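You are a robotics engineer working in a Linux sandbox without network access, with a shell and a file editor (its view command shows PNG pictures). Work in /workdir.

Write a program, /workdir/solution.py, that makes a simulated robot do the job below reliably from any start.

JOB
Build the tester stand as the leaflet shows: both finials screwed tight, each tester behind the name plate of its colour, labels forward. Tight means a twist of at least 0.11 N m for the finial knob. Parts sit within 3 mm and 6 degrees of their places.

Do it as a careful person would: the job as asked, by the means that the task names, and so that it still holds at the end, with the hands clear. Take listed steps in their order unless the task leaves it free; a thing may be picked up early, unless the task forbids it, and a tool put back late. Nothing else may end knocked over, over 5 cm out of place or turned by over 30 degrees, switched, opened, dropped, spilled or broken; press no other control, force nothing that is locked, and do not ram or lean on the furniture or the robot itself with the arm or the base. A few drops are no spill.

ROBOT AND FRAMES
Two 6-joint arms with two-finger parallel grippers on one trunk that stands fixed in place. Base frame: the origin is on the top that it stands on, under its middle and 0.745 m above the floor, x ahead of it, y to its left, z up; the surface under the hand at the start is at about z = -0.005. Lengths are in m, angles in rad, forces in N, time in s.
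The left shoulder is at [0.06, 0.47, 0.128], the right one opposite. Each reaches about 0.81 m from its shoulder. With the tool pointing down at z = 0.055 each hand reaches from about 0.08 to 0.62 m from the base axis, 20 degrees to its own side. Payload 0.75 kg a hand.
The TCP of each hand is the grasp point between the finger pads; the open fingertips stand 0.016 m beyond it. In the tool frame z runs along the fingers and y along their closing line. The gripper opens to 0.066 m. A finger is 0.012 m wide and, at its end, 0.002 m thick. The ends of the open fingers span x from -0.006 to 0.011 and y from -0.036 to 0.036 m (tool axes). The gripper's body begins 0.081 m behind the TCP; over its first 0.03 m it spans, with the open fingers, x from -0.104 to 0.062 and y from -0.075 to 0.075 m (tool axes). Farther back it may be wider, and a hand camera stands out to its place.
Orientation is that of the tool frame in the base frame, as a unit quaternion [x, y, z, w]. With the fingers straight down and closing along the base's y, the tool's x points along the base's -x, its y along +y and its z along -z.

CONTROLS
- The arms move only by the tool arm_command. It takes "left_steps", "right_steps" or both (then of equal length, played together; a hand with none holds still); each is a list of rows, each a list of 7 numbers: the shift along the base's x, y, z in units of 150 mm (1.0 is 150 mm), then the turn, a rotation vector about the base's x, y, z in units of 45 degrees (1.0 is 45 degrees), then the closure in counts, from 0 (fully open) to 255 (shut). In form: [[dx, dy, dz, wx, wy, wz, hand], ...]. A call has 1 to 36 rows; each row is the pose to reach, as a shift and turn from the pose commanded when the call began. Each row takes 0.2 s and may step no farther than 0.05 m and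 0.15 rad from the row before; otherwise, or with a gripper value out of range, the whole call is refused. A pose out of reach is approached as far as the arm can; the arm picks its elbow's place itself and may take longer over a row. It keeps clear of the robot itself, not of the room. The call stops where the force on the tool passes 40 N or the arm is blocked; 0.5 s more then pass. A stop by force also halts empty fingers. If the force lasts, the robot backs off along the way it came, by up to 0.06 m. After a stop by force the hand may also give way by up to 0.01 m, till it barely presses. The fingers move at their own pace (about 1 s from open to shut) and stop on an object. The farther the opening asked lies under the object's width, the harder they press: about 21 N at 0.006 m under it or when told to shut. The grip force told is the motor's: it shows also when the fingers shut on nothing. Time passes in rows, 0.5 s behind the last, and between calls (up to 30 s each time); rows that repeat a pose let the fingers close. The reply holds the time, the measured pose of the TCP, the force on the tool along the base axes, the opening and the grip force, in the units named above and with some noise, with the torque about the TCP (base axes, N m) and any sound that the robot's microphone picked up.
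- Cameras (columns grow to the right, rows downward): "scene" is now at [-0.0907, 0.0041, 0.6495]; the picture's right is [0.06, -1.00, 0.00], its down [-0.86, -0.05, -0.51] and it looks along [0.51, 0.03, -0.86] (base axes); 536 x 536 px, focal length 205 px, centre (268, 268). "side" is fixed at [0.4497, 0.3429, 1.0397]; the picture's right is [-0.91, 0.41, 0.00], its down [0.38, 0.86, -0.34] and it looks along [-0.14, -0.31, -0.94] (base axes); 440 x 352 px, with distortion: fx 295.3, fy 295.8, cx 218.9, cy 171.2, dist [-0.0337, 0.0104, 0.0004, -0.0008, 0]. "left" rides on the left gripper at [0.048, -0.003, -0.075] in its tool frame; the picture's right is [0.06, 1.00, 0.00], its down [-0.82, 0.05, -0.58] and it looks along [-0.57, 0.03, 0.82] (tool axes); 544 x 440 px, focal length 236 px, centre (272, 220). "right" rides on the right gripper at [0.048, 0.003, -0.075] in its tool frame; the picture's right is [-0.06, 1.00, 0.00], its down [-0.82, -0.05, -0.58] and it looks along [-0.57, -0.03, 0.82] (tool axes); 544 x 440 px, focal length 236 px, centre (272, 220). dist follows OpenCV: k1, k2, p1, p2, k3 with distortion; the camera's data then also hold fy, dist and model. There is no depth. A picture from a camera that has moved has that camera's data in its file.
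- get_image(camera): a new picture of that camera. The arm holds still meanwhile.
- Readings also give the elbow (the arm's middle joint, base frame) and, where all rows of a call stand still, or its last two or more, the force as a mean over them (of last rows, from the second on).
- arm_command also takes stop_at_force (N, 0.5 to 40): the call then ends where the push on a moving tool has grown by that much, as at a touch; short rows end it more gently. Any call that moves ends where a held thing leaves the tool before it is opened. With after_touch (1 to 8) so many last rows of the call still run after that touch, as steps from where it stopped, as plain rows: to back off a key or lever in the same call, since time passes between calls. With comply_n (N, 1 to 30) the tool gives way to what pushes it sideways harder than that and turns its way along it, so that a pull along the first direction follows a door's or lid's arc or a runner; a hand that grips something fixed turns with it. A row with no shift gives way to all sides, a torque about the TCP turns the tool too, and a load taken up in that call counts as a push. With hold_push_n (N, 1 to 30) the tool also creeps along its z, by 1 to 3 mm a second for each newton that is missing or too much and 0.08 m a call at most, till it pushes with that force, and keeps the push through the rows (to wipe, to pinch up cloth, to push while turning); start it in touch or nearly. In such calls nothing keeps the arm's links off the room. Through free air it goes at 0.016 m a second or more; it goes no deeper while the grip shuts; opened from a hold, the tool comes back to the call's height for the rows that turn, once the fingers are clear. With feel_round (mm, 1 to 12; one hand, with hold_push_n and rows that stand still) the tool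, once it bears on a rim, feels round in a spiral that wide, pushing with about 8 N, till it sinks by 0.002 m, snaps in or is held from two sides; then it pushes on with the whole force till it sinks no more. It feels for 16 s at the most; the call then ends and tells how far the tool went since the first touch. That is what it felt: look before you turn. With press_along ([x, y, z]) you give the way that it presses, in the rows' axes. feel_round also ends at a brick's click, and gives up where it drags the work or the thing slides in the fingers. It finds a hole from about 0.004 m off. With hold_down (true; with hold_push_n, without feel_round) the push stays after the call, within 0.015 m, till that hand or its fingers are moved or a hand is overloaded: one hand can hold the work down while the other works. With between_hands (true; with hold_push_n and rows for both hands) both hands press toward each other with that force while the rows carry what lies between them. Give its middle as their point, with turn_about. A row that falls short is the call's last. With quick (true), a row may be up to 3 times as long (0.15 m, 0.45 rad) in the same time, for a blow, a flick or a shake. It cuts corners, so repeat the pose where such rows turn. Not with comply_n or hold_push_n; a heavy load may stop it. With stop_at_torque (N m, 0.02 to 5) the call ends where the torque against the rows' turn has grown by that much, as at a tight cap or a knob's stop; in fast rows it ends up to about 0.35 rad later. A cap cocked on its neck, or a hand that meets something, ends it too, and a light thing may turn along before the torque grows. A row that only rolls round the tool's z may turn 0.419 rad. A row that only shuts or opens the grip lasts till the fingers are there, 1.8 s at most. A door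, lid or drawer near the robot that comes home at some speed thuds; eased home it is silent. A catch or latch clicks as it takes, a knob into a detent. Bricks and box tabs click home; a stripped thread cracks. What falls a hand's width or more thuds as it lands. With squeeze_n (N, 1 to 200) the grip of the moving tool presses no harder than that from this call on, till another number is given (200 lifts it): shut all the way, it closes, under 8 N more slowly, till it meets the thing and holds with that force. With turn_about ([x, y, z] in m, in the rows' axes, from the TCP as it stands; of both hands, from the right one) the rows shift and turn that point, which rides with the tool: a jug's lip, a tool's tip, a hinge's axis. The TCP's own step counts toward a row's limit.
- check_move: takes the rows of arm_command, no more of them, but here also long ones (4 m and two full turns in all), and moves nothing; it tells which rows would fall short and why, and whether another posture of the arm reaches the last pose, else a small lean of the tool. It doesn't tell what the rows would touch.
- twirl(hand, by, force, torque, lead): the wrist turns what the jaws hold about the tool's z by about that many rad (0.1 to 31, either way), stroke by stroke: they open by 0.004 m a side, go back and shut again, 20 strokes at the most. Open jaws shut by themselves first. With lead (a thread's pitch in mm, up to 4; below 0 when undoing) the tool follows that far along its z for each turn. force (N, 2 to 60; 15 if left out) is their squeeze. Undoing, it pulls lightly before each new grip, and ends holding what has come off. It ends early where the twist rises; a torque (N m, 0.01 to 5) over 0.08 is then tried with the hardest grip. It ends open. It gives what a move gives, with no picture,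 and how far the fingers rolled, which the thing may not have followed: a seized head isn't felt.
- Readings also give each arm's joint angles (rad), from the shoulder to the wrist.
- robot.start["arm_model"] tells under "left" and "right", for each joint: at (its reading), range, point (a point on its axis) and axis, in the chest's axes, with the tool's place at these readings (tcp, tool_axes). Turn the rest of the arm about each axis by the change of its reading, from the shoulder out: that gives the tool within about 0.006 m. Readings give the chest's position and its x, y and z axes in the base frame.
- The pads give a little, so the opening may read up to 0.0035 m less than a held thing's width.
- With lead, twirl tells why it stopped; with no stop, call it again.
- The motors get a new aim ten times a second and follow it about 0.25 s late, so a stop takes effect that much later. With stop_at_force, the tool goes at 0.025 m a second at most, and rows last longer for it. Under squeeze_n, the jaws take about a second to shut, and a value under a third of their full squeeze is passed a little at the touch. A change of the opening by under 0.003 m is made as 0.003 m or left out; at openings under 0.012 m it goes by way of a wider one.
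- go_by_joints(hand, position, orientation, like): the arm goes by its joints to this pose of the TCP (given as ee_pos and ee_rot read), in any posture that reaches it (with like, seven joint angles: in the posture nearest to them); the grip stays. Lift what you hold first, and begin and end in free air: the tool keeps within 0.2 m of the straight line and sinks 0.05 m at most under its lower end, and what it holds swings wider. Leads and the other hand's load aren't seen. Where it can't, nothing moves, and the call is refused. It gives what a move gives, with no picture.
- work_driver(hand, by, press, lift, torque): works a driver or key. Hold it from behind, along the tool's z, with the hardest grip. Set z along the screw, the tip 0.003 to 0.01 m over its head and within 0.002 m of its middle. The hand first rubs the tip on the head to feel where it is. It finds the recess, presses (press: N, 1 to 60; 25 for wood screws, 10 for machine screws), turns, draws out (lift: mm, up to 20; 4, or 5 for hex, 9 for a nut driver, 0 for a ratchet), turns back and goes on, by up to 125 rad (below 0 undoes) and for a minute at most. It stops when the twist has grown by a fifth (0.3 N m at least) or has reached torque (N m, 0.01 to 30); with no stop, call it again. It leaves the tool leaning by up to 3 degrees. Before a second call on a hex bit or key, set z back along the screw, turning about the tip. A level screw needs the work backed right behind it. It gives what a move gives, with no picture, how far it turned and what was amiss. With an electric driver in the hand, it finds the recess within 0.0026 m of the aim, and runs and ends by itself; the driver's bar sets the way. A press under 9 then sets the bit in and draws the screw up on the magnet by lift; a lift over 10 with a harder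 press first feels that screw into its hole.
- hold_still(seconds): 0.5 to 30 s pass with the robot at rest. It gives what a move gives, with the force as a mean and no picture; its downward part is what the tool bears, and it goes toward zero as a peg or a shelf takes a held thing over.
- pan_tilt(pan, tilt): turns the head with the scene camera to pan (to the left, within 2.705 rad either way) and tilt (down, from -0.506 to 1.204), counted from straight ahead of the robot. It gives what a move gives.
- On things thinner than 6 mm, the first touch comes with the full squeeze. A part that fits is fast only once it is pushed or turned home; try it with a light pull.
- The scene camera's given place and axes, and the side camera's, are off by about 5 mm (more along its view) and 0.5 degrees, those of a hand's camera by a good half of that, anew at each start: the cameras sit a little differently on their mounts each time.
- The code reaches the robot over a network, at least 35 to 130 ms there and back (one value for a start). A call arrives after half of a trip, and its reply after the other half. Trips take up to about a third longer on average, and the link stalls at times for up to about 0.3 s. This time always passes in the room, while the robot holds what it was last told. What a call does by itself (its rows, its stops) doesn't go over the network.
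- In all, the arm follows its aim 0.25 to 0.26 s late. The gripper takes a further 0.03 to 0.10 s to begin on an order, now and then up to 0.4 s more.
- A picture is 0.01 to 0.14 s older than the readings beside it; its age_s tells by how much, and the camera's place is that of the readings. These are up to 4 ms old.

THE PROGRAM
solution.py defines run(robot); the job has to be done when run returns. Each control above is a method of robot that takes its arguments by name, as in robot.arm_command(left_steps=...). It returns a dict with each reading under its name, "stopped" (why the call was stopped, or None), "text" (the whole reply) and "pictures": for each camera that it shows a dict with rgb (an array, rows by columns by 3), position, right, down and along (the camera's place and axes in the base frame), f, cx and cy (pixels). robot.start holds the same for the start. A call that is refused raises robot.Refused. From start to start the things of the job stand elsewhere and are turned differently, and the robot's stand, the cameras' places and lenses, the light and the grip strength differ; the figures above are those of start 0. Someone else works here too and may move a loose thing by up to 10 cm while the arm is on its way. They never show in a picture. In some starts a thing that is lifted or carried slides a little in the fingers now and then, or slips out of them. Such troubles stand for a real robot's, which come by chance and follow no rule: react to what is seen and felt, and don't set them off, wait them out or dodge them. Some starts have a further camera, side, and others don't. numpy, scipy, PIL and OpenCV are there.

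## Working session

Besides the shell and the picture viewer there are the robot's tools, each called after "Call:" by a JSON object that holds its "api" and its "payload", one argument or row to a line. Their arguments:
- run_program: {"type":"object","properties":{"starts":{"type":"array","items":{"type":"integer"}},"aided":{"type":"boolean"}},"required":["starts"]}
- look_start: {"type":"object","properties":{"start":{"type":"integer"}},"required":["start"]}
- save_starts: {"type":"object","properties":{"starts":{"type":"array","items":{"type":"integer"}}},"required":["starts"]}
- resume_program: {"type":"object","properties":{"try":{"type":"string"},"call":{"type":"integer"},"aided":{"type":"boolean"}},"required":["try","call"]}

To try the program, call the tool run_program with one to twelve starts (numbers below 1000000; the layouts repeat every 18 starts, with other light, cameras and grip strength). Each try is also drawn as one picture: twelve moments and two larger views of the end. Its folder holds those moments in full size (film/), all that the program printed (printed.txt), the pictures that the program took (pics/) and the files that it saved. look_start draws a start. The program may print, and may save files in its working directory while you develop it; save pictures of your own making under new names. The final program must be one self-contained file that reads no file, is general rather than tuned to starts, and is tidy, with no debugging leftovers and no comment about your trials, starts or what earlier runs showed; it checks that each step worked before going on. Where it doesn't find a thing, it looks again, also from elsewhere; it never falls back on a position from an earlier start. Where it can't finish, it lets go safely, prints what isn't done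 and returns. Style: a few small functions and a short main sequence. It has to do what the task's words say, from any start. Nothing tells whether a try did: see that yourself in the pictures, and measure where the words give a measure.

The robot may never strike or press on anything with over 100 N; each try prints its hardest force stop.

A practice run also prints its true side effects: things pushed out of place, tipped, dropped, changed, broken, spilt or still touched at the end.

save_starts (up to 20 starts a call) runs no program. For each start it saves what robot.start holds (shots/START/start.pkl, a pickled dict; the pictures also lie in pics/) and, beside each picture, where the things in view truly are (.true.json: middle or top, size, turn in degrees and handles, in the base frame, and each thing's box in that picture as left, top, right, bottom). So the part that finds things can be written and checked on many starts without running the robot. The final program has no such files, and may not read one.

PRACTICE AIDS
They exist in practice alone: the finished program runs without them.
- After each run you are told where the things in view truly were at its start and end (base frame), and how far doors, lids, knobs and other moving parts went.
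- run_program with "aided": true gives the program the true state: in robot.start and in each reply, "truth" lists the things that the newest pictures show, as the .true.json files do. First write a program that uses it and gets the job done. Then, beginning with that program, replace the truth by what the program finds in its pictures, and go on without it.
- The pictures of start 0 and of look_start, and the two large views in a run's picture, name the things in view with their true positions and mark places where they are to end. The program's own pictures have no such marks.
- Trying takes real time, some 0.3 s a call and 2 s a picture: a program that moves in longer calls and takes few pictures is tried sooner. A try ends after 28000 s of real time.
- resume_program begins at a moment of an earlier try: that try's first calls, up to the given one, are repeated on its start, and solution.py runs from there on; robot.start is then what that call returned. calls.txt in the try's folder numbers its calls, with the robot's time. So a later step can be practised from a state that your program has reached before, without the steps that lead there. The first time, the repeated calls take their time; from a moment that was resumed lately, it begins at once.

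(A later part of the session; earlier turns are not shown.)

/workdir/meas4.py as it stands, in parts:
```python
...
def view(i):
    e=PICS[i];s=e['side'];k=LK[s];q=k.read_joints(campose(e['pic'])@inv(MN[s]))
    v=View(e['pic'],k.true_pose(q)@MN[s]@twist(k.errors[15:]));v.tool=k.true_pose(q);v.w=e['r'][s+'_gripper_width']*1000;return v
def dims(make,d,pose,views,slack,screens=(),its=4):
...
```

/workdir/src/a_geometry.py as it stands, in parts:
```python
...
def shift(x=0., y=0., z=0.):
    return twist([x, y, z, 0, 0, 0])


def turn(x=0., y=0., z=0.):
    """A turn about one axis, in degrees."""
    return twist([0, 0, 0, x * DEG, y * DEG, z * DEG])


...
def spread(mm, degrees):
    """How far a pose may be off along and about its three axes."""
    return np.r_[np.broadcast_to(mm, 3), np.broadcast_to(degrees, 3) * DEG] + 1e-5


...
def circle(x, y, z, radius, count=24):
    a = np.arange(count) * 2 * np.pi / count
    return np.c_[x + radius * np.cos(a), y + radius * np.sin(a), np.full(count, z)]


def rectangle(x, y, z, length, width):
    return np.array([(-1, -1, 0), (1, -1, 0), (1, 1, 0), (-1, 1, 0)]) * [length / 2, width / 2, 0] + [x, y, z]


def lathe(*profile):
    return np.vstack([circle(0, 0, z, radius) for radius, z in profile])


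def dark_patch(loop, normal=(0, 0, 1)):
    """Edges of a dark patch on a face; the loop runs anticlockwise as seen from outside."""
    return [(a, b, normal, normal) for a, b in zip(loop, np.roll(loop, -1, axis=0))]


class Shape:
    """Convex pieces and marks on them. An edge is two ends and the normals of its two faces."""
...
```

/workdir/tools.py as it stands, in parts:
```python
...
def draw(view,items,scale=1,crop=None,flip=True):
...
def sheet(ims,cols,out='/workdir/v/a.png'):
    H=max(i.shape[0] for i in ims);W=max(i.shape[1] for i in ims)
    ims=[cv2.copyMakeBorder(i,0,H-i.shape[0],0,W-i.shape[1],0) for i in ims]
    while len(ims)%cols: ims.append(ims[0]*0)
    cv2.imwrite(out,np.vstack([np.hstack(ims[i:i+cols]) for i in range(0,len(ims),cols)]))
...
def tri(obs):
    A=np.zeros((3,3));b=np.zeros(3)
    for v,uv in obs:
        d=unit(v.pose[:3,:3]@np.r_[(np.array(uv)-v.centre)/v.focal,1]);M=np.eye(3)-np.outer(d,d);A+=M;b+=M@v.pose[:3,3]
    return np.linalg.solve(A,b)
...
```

View /workdir/v/a.png

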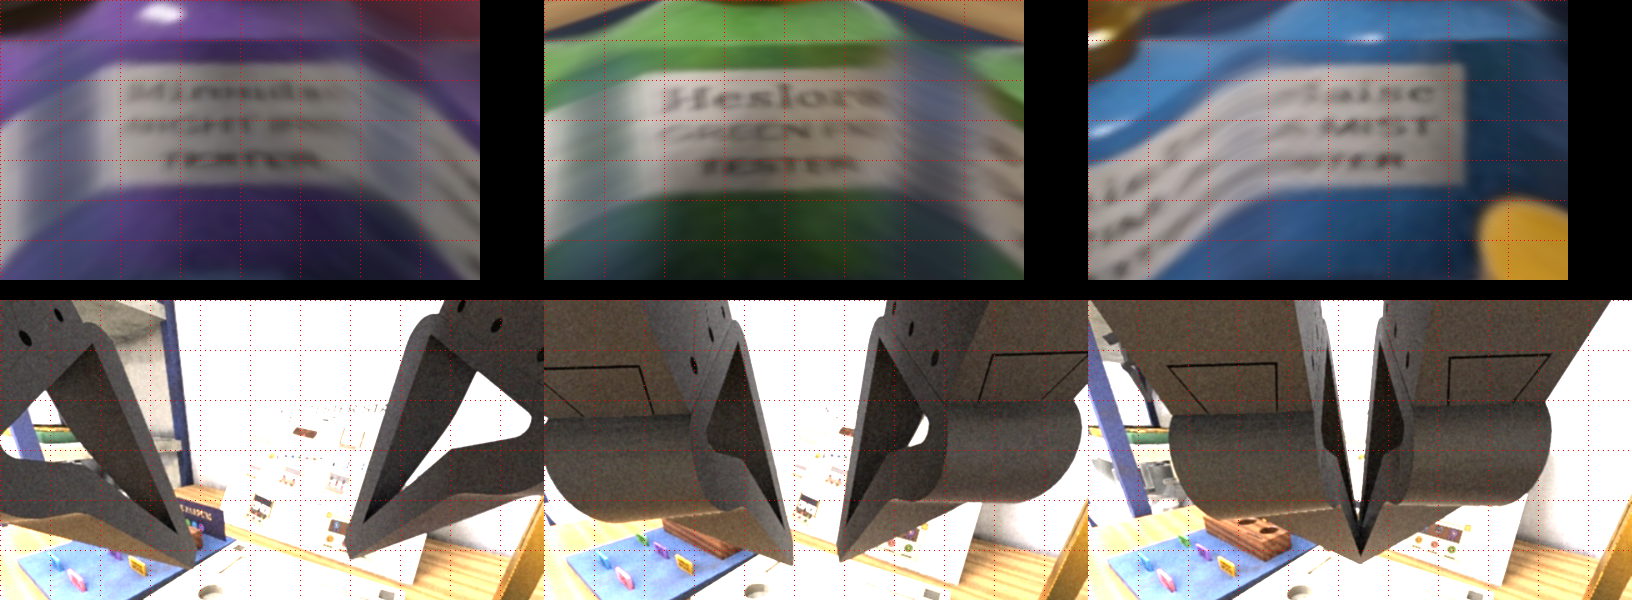

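```bash
cd /workdir; cat > meas6.py <<'E'
from meas4 import *
import copy
F=lambda u,v:(543-u,439-v)
V={i:view(i) for i in range(48)};ims=[]
print([V[i].w for i in range(25,31)],[V[i].w for i in range(42,48)])
def fv(i):
    v=copy.copy(V[i]);v.pose=shift(0,-v.w/2,0)@inv(v.tool)@v.pose;return v
for nm,obs in dict(tipnear=[(25,194,269),(28,249,265),(30,272,263)],tipfar=[(25,195,240),(28,249,238)],win=[(25,93,45),(28,194,43),(30,239,43)],top=[(25,100,30),(28,199,25),(30,241,25)],sq=[(28,95,66),(30,188,63)],hole=[(25,25,38),(28,150,66),(30,224,78)]).items():
    print(nm,tri([(fv(i),F(u,v)) for i,u,v in obs]))
r=dims(lambda a,b:Shape([box(a,b,(-14,0))]),[240,260],shift(324,-384,5)@turn(z=-95),[V[i] for i in(0,3,4,6,9,10)],spread(3,[.1,.1,1]));ims.append(draw(V[3],[r]))
r=dims(lambda a,b:Shape([box(a,b,(-14,0))]),[238,270],shift(335,177,5)@turn(z=-92),[V[i] for i in(31,34,36,37,18)],spread(3,[.1,.1,1]));ims.append(draw(V[18],[r]))
r=dims(lambda a,b:Shape([box(a,2,(0,b))]),[420,290],shift(520,-38,-5)@turn(z=-97)@turn(x=-20),[V[i] for i in(1,2,11,13,15,25,31)],spread(8,[3,.1,2]));ims.append(draw(V[25],[r]));print(Rotation.from_matrix(r[1][:3,:3]).as_euler('ZXY',degrees=True))
for i,items in((22,[(-75,-37,d) for d in(10,14)]),(24,[(75,-37,d) for d in(10,14)])):
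    W=shift(344,-106,23)@turn(z=-88)
    sh=Shape([box(260,176,(-32,-31))],sum([dark_patch(circle(x,y,-d,15.6)) for x,y,d in items]+[dark_patch(rectangle(0,24,-d,190.8,56.8)) for d in(1.25,5)],[]),30)
    ims.append(draw(V[i],[(sh,W)],2)[400:840,[100,400][i==24]:][:,:544])
im=draw(V[7],[(Shape([lathe((45,-9),(45,50)),np.vstack([circle(0,0,100,25),circle(-100,0,600,25)])]),np.eye(4))]);ims.append(im)
sheet(ims,3)
E
python3 meas6.py
```

```text
[66.0, 50.0, 35.0, 19.0, 10.0, 0.0] [66.0, 50.0, 35.0, 19.0, 10.0, 0.0]
tipnear [ 7.72  0.03 15.99]
tipfar [-3.45 -0.16 11.95]
win [-15.81   6.42 -56.17]
top [-20.75   5.63 -57.92]
sq [ 21.92   9.47 -66.73]
hole [  2.57   8.96 -59.75]
[238.25 259.5 ] [ 321.17 -383.69    4.96] -95.1 0.58
[239.25 272.5 ] [337.7  178.89   4.22] -91.9 0.52
[421. 294.] [514.56 -33.11  -3.97] -93.6 0.56
[-93.68 -30.33  -0.16]
```

View /workdir/v/a.png

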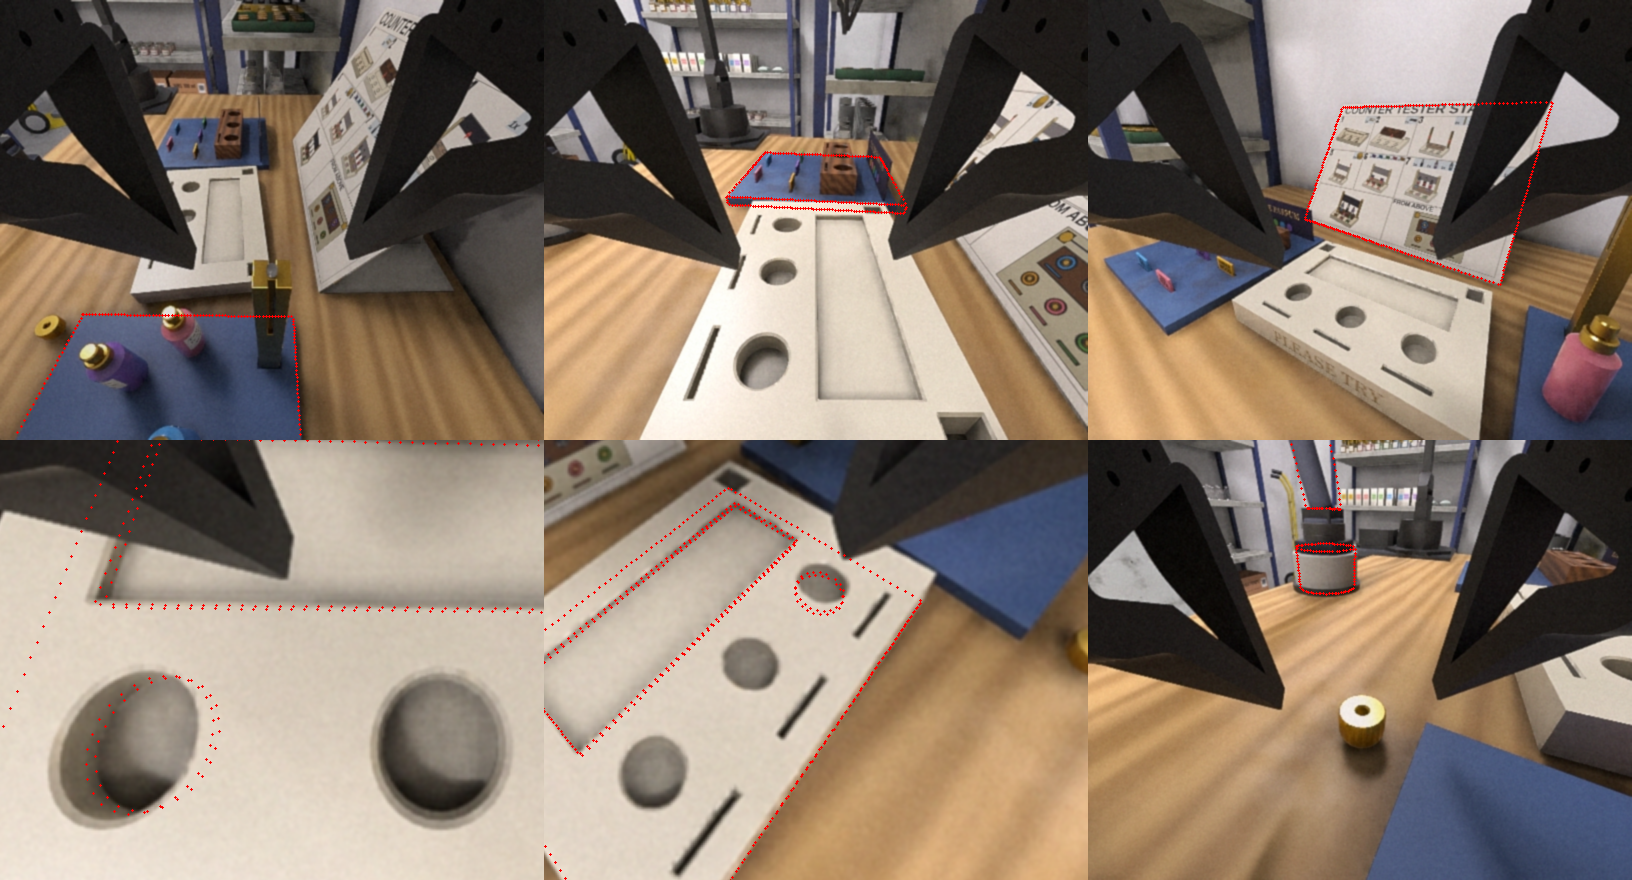

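```bash
cd /workdir && ls -la && ls src runs shots && cat src/a_geometry.py
```

```text
total 196
drwxr-xr-x  8 agent agent   4096 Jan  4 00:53 .
drwxr-xr-x 22 root  root    4096 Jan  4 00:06 ..
-rw-r--r--  1 agent agent 109219 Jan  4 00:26 cal1.pkl
-rw-r--r--  1 agent agent   1219 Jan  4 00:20 kin.py
-rw-r--r--  1 agent agent   1912 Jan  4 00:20 lib0.py
-rw-r--r--  1 agent agent   2578 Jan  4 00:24 meas.py
-rw-r--r--  1 agent agent   3566 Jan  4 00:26 meas2.py
-rw-r--r--  1 agent agent   1877 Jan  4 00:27 meas3.py
-rw-r--r--  1 agent agent   3602 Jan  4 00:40 meas4.py
-rw-r--r--  1 agent agent   1371 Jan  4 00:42 meas5.py
-rw-r--r--  1 agent agent   1649 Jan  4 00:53 meas6.py
-rw-r--r--  1 agent agent    822 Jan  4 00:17 mont.py
-rw-r--r--  1 agent agent    396 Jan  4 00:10 montage.py
drwxr-xr-x  2 agent agent   4096 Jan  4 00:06 pics
drwxr-xr-x  7 agent agent   4096 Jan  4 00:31 runs
drwxr-xr-x 20 agent agent   4096 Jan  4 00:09 shots
-rw-r--r--  1 agent agent   4520 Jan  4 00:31 solution.py
drwxr-xr-x  2 agent agent   4096 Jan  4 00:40 src
drwxr-xr-x  3 agent agent   4096 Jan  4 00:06 start0
-rw-r--r--  1 agent agent   1829 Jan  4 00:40 tools.py
drwxr-xr-x  2 agent agent   4096 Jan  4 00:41 v
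runs:
002_start1
003_start1
004_start1
005_start1
006_start1

shots:
0
1
10
11
12
13
14
15
16
17
2
3
4
5
6
7
8
9

src:
a_geometry.py
c_vision.py
d_kinematics.py
"""Builds the counter tester stand of the leaflet with two arms.

Lengths are in mm and poses are 4 x 4 matrices in the base frame. Things are located by fitting
their outlines to the pictures; the arms are calibrated in the same way against the plinth.
"""
from itertools import product

import cv2
import numpy as np
from numpy.linalg import inv, norm
from scipy.optimize import least_squares
from scipy.spatial import ConvexHull
from scipy.spatial.distance import cdist
from scipy.spatial.transform import Rotation

RNG = np.random.default_rng(0)
DEG = np.pi / 180


class Trouble(Exception):
    """A step did not work out."""


# ---------------------------------------------------------------- poses

def twist(v):
    """The pose with the shift v[:3] and the rotation vector v[3:]."""
    pose = np.eye(4)
    pose[:3, :3] = cv2.Rodrigues(np.array(v[3:], float))[0]
    pose[:3, 3] = v[:3]
    return pose


def untwist(pose):
    return np.r_[pose[:3, 3], Rotation.from_matrix(pose[:3, :3]).as_rotvec()]


def shift(x=0., y=0., z=0.):
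    return twist([x, y, z, 0, 0, 0])


def turn(x=0., y=0., z=0.):
    """A turn about one axis, in degrees."""
    return twist([0, 0, 0, x * DEG, y * DEG, z * DEG])


def apply(pose, points):
    return np.asarray(points) @ pose[:3, :3].T + pose[:3, 3]


def difference(to, start):
    """Shift and rotation vector from one pose to another, in base axes."""
    return np.r_[to[:3, 3] - start[:3, 3], untwist(to @ inv(start))[3:]]


def moved(pose, by):
    """The pose after a shift and a turn about its own origin, in base axes."""
    result = twist(by) @ pose
    result[:3, 3] = pose[:3, 3] + by[:3]
    return result


def heading(pose):
    return np.arctan2(pose[1, 0], pose[0, 0]) / DEG


def unit(v):
    return v / (norm(v, axis=-1, keepdims=True) + 1e-12)


def spread(mm, degrees):
    """How far a pose may be off along and about its three axes."""
    return np.r_[np.broadcast_to(mm, 3), np.broadcast_to(degrees, 3) * DEG] + 1e-5


# ---------------------------------------------------------------- shapes

def box(x, y, z):
    """Corners of a box; each side is given as a range or as a size about zero."""
    return np.array(list(product(*[s if np.ndim(s) else (-s / 2, s / 2) for s in (x, y, z)])), float)


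def circle(x, y, z, radius, count=24):
    a = np.arange(count) * 2 * np.pi / count
    return np.c_[x + radius * np.cos(a), y + radius * np.sin(a), np.full(count, z)]


def rectangle(x, y, z, length, width):
    return np.array([(-1, -1, 0), (1, -1, 0), (1, 1, 0), (-1, 1, 0)]) * [length / 2, width / 2, 0] + [x, y, z]


def lathe(*profile):
    return np.vstack([circle(0, 0, z, radius) for radius, z in profile])


def dark_patch(loop, normal=(0, 0, 1)):
    """Edges of a dark patch on a face; the loop runs anticlockwise as seen from outside."""
    return [(a, b, normal, normal) for a, b in zip(loop, np.roll(loop, -1, axis=0))]


class Shape:
    """Convex pieces and marks on them. An edge is two ends and the normals of its two faces."""

    def __init__(self, pieces, marks=(), sunk=0.):
        edges, self.planes, self.sunk = [], [], sunk
        for points in pieces:
            hull = ConvexHull(points)
            self.planes.append(np.unique(hull.equations.round(4), axis=0))
            normals = hull.equations[:, :3]
            for (face, corner), other in np.ndenumerate(hull.neighbors):
                if face < other and normals[face] @ normals[other] < 0.9999:
                    a, b = points[np.delete(hull.simplices[face], corner)]
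                    edges.append((a, b, normals[face], normals[other]))
        self.edges = np.array(edges + list(marks), float)
        self.is_mark = np.arange(len(self.edges)) >= len(edges)
        self.is_sharp = (self.edges[:, 2] * self.edges[:, 3]).sum(1) < 0.3
        self.corners = np.vstack(pieces)
        self.middle = (self.corners.min(0) + self.corners.max(0)) / 2
        self.radius = norm(self.corners - self.middle, axis=1).max()

    def distance(self, points):
        """Distance of points from the shape (less than the true one off a corner), negative inside."""
        return np.min([(points @ p[:, :3].T + p[:, 3]).max(1) for p in self.planes], axis=0)

    def hides(self, eye, points, swell):
        """Which points the shape, swollen by so much, hides from the eye."""
        hidden = np.zeros(len(points), bool)
        rays = points - eye
        along = np.clip(rays @ (self.middle - eye) / (rays * rays).sum(1), 0, 1)
        near = norm(eye + rays * along[:, None] - self.middle, axis=1) < self.radius + swell
        for planes in self.planes if near.any() else ():
            rate = rays[near] @ planes[:, :3].T + 1e-9
            meet = (swell - planes[:, :3] @ eye - planes[:, 3]) / rate
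            enter, leave = np.where(rate < 0, meet, 0).max(1), np.where(rate > 0, meet, 1).min(1)
            hidden[near] |= enter < leave
        return hidden
```

```bash
cd /workdir && cat src/c_vision.py src/d_kinematics.py tools.py
```

```text
# ---------------------------------------------------------------- pictures

class View:
    """A picture with its camera's pose and the parts of the robot that may be in the way."""

    def __init__(self, picture, pose, screens=()):
        self.pose, self.screens = pose, list(screens)
        self.focal, self.centre = picture["f"], np.array([picture["cx"], picture["cy"]]) - 0.5
        self.rgb = cv2.GaussianBlur(np.asarray(picture["rgb"], np.float32), (0, 0), 0.7)
        self.size = np.array(self.rgb.shape[1::-1])
        self.tone = np.log(self.rgb + 40)
        dx, dy = (cv2.Sobel(self.tone, -1, *order) / 8 for order in ((1, 0), (0, 1)))
        doubled = np.dstack([(dx * dx - dy * dy).sum(2), (2 * dx * dy).sum(2)])
        doubled /= (dx * dx + dy * dy).sum(2, keepdims=True) + 0.035 ** 2
        self.edge_fields = {blur: cv2.GaussianBlur(doubled, (0, 0), blur) for blur in (0.7, 1.5, 3, 5)}

    def project(self, points):
        local = (points - self.pose[:3, 3]) @ self.pose[:3, :3]
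        return local[..., :2] / np.maximum(local[..., 2:], 1e-3) * self.focal + self.centre

    def sees(self, points, screens):
        """Which points lie in the picture and behind none of the (shape, pose) screens."""
        pixels = self.project(points)
        seen = ((pixels > 3) & (pixels < self.size - 4)).all(1)
        for shape, pose in self.screens + list(screens):
            back = inv(pose)
            seen[seen] = ~shape.hides(apply(back, self.pose[:3, 3]), apply(back, points[seen]), 1.0)
        return seen


def sample(image, pixels):
    return cv2.remap(image, pixels.astype(np.float32), None, cv2.INTER_LINEAR)


class Outline:
    """Points along the edges that a view shows of a shape, and how a twist in `frame` moves them."""

    def __init__(self, view, shape, pose, frame, screens):
        eye = apply(inv(pose), view.pose[:3, 3])
        a, b, one, other = shape.edges.transpose(1, 0, 2)
        facing = np.array([(unit(eye - a) * normal).sum(1) for normal in (one, other)])
        shown = (facing.prod(0) < 0) | (facing.min(0) > 0.2 * shape.is_mark) & (shape.is_mark | shape.is_sharp)
        a, along = a[shown], (b - a)[shown]
        ends = np.r_[0, np.cumsum(norm(unit(a - eye) - unit(a + along - eye), axis=1) * view.focal + 1e-6)]
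        places = np.interp(np.arange(1, ends[-1], max(2.5, ends[-1] / 500)), ends, np.arange(len(ends)))
        edge = places.astype(int)
        points = a[edge] + along[edge] * (places - edge)[:, None]
        seen = ~shape.hides(eye, points, -0.2 - shape.sunk) & view.sees(apply(pose, points), screens)
        points, edge = points[seen], edge[seen]
        self.view, self.is_mark = view, shape.is_mark[shown][edge]
        self.pixels = view.project(apply(pose, points))
        self.tangent = unit(view.project(apply(pose, points + 0.01 * unit(along[edge]))) - self.pixels)
        self.normal = self.tangent[:, ::-1] * [-1, 1]
        local = apply(inv(frame) @ pose, points)
        self.motion = np.array([view.project(apply(frame @ twist(step), local)) - self.pixels
                                for step in np.eye(6) * 1e-5]) / 1e-5

    def agreement(self, twists, blur):
        """For each twist, how many of the points then lie on a picture edge of their direction."""
        x, y = self.normal.T
        field = sample(self.view.edge_fields[blur], self.pixels + np.tensordot(twists, self.motion, 1))
        return field.reshape(len(twists), -1) @ np.c_[x * x - y * y, 2 * x * y].ravel().astype(np.float32)

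    def measure(self, reach):
        """Per point: its motion across the edge, the offset of the picture's edge, and a weight."""
        steps = np.arange(-reach - 0.5, reach + 0.6, 0.25)
        line = self.pixels[:, None] + self.normal[:, None] * steps[:, None]
        profile = sum(sample(self.view.tone, line + k * self.tangent[:, None]) for k in (-1, 0, 1)) / 3
        level = np.exp(profile)
        rise = (level[:, 4:] - level[:, :-4]) / level.mean(1, keepdims=True)
        strength = norm(rise, axis=2) * (~self.is_mark[:, None] | (rise.sum(2) > 0))
        steps = steps[2:-2]
        peak = (strength * np.exp(-0.5 * (steps / reach) ** 2)).argmax(1)
        top = strength[np.arange(len(peak)), peak]
        crest = np.maximum(strength - 0.6 * top[:, None], 1e-9) * (abs(steps - steps[peak, None]) < 1.3)
        weight = top ** 2 / (top ** 2 + 0.05 ** 2) * (abs(steps[peak]) < reach)
        return (self.motion * self.normal).sum(2).T, crest @ steps / crest.sum(1), weight


class Fit:
    """The pose near a guess at which a shape's edges match the views.

    `slack` tells how far the guess may be off, along and about the axes of `frame`. `quality`
    is the share of the visible edges that the pictures bear out.
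    """

    def __init__(self, shape, guess, views, slack, screens=(), frame=None):
        self.shape, self.guess, self.views, self.slack, self.screens = shape, guess, views, slack, screens
        self.frame = guess if frame is None else frame
        self.offset, self.information = np.zeros(6), np.zeros((6, 6))
        self.move(0)
        if self.count:
            self.search()
        for reach in (3, 2, 2):
            if self.count:
                self.refine(reach)
        self.quality = sum(o.agreement(np.zeros((1, 6)), 0.7)[0] for o in self.outlines) / (self.count + 10)

    def move(self, by):
        self.offset = self.offset + by
        frame = self.frame @ twist(self.offset)
        self.pose = frame @ inv(self.frame) @ self.guess
        outlines = [Outline(view, self.shape, self.pose, frame, self.screens) for view in self.views]
        self.outlines = [outline for outline in outlines if len(outline.pixels)]
        self.count = sum(len(outline.pixels) for outline in self.outlines)

    def search(self):
        """Narrows a cloud of random twists down on ever less blurred edges."""
        blur = max(np.median(norm(o.motion.T * self.slack, axis=(0, 2))) for o in self.outlines) / 2
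        mean, scatter = np.zeros(6), np.eye(6)
        for level in [b for b in (5, 5, 3, 3, 1.5) if b < blur] + [1.5, 0.7]:
            cloud = mean + RNG.normal(size=(1500 if level > 2 else 400, 6)) @ np.linalg.cholesky(scatter).T
            score = sum(o.agreement(cloud * self.slack, level) for o in self.outlines)
            best = cloud[np.argsort(-score * np.exp(-0.01 * (cloud ** 2).sum(1)))[:25]]
            mean, scatter = best[:8].mean(0), 1.5 * np.cov(best.T) + 1e-6 * np.eye(6)
        self.move(mean * self.slack)

    def refine(self, reach):
        motion, offset, weight = map(np.concatenate, zip(*[o.measure(reach) for o in self.outlines]))
        step = np.zeros(6)
        for _ in range(5):
            trust = weight / (1 + ((offset - motion @ step) / (reach / 4)) ** 2) / 0.7 ** 2
            self.information = motion.T @ (motion * trust[:, None])
            step = np.linalg.solve(self.information + np.diag(self.slack ** -2.),
                                   motion.T @ (offset * trust) - self.offset / self.slack ** 2)
        self.move(step)


# ---------------------------------------------------------------- kinematics

UPPER_ARM, FOREARM, HAND_LENGTH = (59.6, 0., 300.), 300., 199.7
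JOINT_RANGE = np.array([[-3.05, -1.81, 0.04, -3.05, 0.2, -3.05], [3.05, 1.22, 3.1, 3.05, 2.19, 3.05]])
# Usual sizes of an arm's errors: joint zeros, sag, base place, link lengths, camera mount.
ERROR_SIZES = np.r_[0.03, 0.015, 0.02, [0.05] * 3, [2e-5] * 4, [3.] * 3, [1.] * 2, spread(3, 0.3)]


def pointing(azimuth, tilt, roll=0.):
    """A tool that points down, tilted towards an azimuth. Unrolled, its camera looks that way."""
    return turn(z=azimuth) @ turn(y=180 - tilt) @ turn(z=roll)


class Linkage:
    """An arm's geometry: as its motors read it, and with its calibrated errors."""

    def __init__(self, shoulder):
        self.shoulder = np.array(shoulder, float)
        self.errors = np.zeros(len(ERROR_SIZES))

    def chain(self, q, longer=(0, 0)):
        """Frames of the shoulder, elbow, forearm, wrist and tool."""
        shoulder = shift(*self.shoulder) @ turn(z=q[0] / DEG) @ turn(y=q[1] / DEG)
        elbow = shoulder @ twist([*np.add(UPPER_ARM, [0, 0, longer[0]]), 0, q[2] - np.pi / 2, 0])
        forearm = elbow @ twist([FOREARM + longer[1], 0, 0, q[3], 0, 0])
        wrist = forearm @ turn(y=q[4] / DEG + 90)
        return shoulder, elbow, forearm, wrist, wrist @ twist([0, 0, HAND_LENGTH, 0, 0, q[5]])

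    def read_pose(self, q):
        return self.chain(q)[-1]

    def read_joints(self, pose):
        """The joint angles that read as this pose, elbow up; out of reach, the arm is stretched."""
        x, y, z = apply(pose, [0, 0, -HAND_LENGTH]) - self.shoulder
        upper, span = norm(UPPER_ARM), norm([x, y, z])
        crank = np.arctan2(UPPER_ARM[0], UPPER_ARM[2])
        at_shoulder = np.arccos(np.clip((upper ** 2 + span ** 2 - FOREARM ** 2) / (2 * upper * span), -1, 1))
        bend = np.arccos(np.clip((span ** 2 - upper ** 2 - FOREARM ** 2) / (2 * upper * FOREARM), -1, 1))
        q = [np.arctan2(y, x), np.arctan2(np.hypot(x, y), z) - at_shoulder - crank, bend + crank]
        r = turn(y=90 - (q[1] + q[2]) / DEG) @ turn(z=-q[0] / DEG) @ pose
        return np.r_[q, np.arctan2(r[1, 2], -r[2, 2]), np.arccos(np.clip(r[0, 2], -1, 1)), np.arctan2(r[0, 1], -r[0, 0])]

    def true_pose(self, q):
        zeros, sag, base, longer, _ = np.split(self.errors, [6, 10, 13, 15])
        *joints, tool = self.chain(q)
        arms = [(joint[:2, axis], tool[:2, 3] - joint[:2, 3]) for joint, axis in zip(joints, (1, 1, 0, 1))]
        levers = [axis[1] * out[0] - axis[0] * out[1] for axis, out in arms]
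        return shift(*base) @ self.chain(q + zeros + np.r_[0, sag * levers, 0], longer)[-1]

    def joints_for(self, pose, rounds=3):
        """The joint readings at which the tool truly has this pose."""
        wish = pose
        for _ in range(rounds):
            q = self.read_joints(wish) - self.errors[:6]
            wish = moved(wish, difference(pose, self.true_pose(q)))
        return self.read_joints(wish) - self.errors[:6]

    def allows(self, q, margin=0.):
        """Whether the joints are in range, with the elbow well short of straight."""
        return q[2] > 0.5 + 2 * margin and (q > JOINT_RANGE[0] + margin).all() and (q < JOINT_RANGE[1] - margin).all()

import glob,pickle,sys
exec(''.join(open(f).read() for f in sorted(glob.glob('/workdir/src/[a-y]_*.py'))))
np.set_printoptions(precision=2,suppress=True,linewidth=150)
def draw(view,items,scale=1,crop=None,flip=True):
    im=view.rgb[:,:,::-1].clip(0,255).astype('u1');im=cv2.resize(im,None,fx=scale,fy=scale,interpolation=cv2.INTER_CUBIC);allp=[]
    for k,(sh,po,*scr) in enumerate(items):
        o=Outline(view,sh,po,po,scr[0] if scr else ())
        for u in o.pixels: cv2.circle(im,tuple(np.rint((u+.5)*scale-.5).astype(int).tolist()),1,[(0,0,255),(0,255,0),(255,255,0)][k%3],-1)
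        allp.append(view.project(apply(po,sh.middle)))
    if crop:
        c=np.clip(allp[0]*scale,crop/2,np.array(im.shape[1::-1])-crop/2).astype(int);im=im[c[1]-crop//2:c[1]+crop//2,c[0]-crop//2:c[0]+crop//2]
    return np.ascontiguousarray(im[::-1,::-1] if flip else im)
def sheet(ims,cols,out='/workdir/v/a.png'):
    H=max(i.shape[0] for i in ims);W=max(i.shape[1] for i in ims)
    ims=[cv2.copyMakeBorder(i,0,H-i.shape[0],0,W-i.shape[1],0) for i in ims]
    while len(ims)%cols: ims.append(ims[0]*0)
    cv2.imwrite(out,np.vstack([np.hstack(ims[i:i+cols]) for i in range(0,len(ims),cols)]))
def campose(c):
    T=np.eye(4);T[:3,:3]=Rotation.from_matrix(np.c_[c['right'],c['down'],c['along']]).as_matrix();T[:3,3]=np.array(c['position'])*1000;return T
def eepose(r,s):
    T=np.eye(4);T[:3,:3]=Rotation.from_quat(r[s+'_ee_rot']).as_matrix();T[:3,3]=np.array(r[s+'_ee_pos'])*1000;return T
def tri(obs):
    A=np.zeros((3,3));b=np.zeros(3)
    for v,uv in obs:
        d=unit(v.pose[:3,:3]@np.r_[(np.array(uv)-v.centre)/v.focal,1]);M=np.eye(3)-np.outer(d,d);A+=M;b+=M@v.pose[:3,3]
    return np.linalg.solve(A,b)
def onplane(v,uv,z):
    d=v.pose[:3,:3]@np.r_[(np.array(uv)-v.centre)/v.focal,1];return v.pose[:3,3]+d*(z-v.pose[2,3])/d[2]
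```

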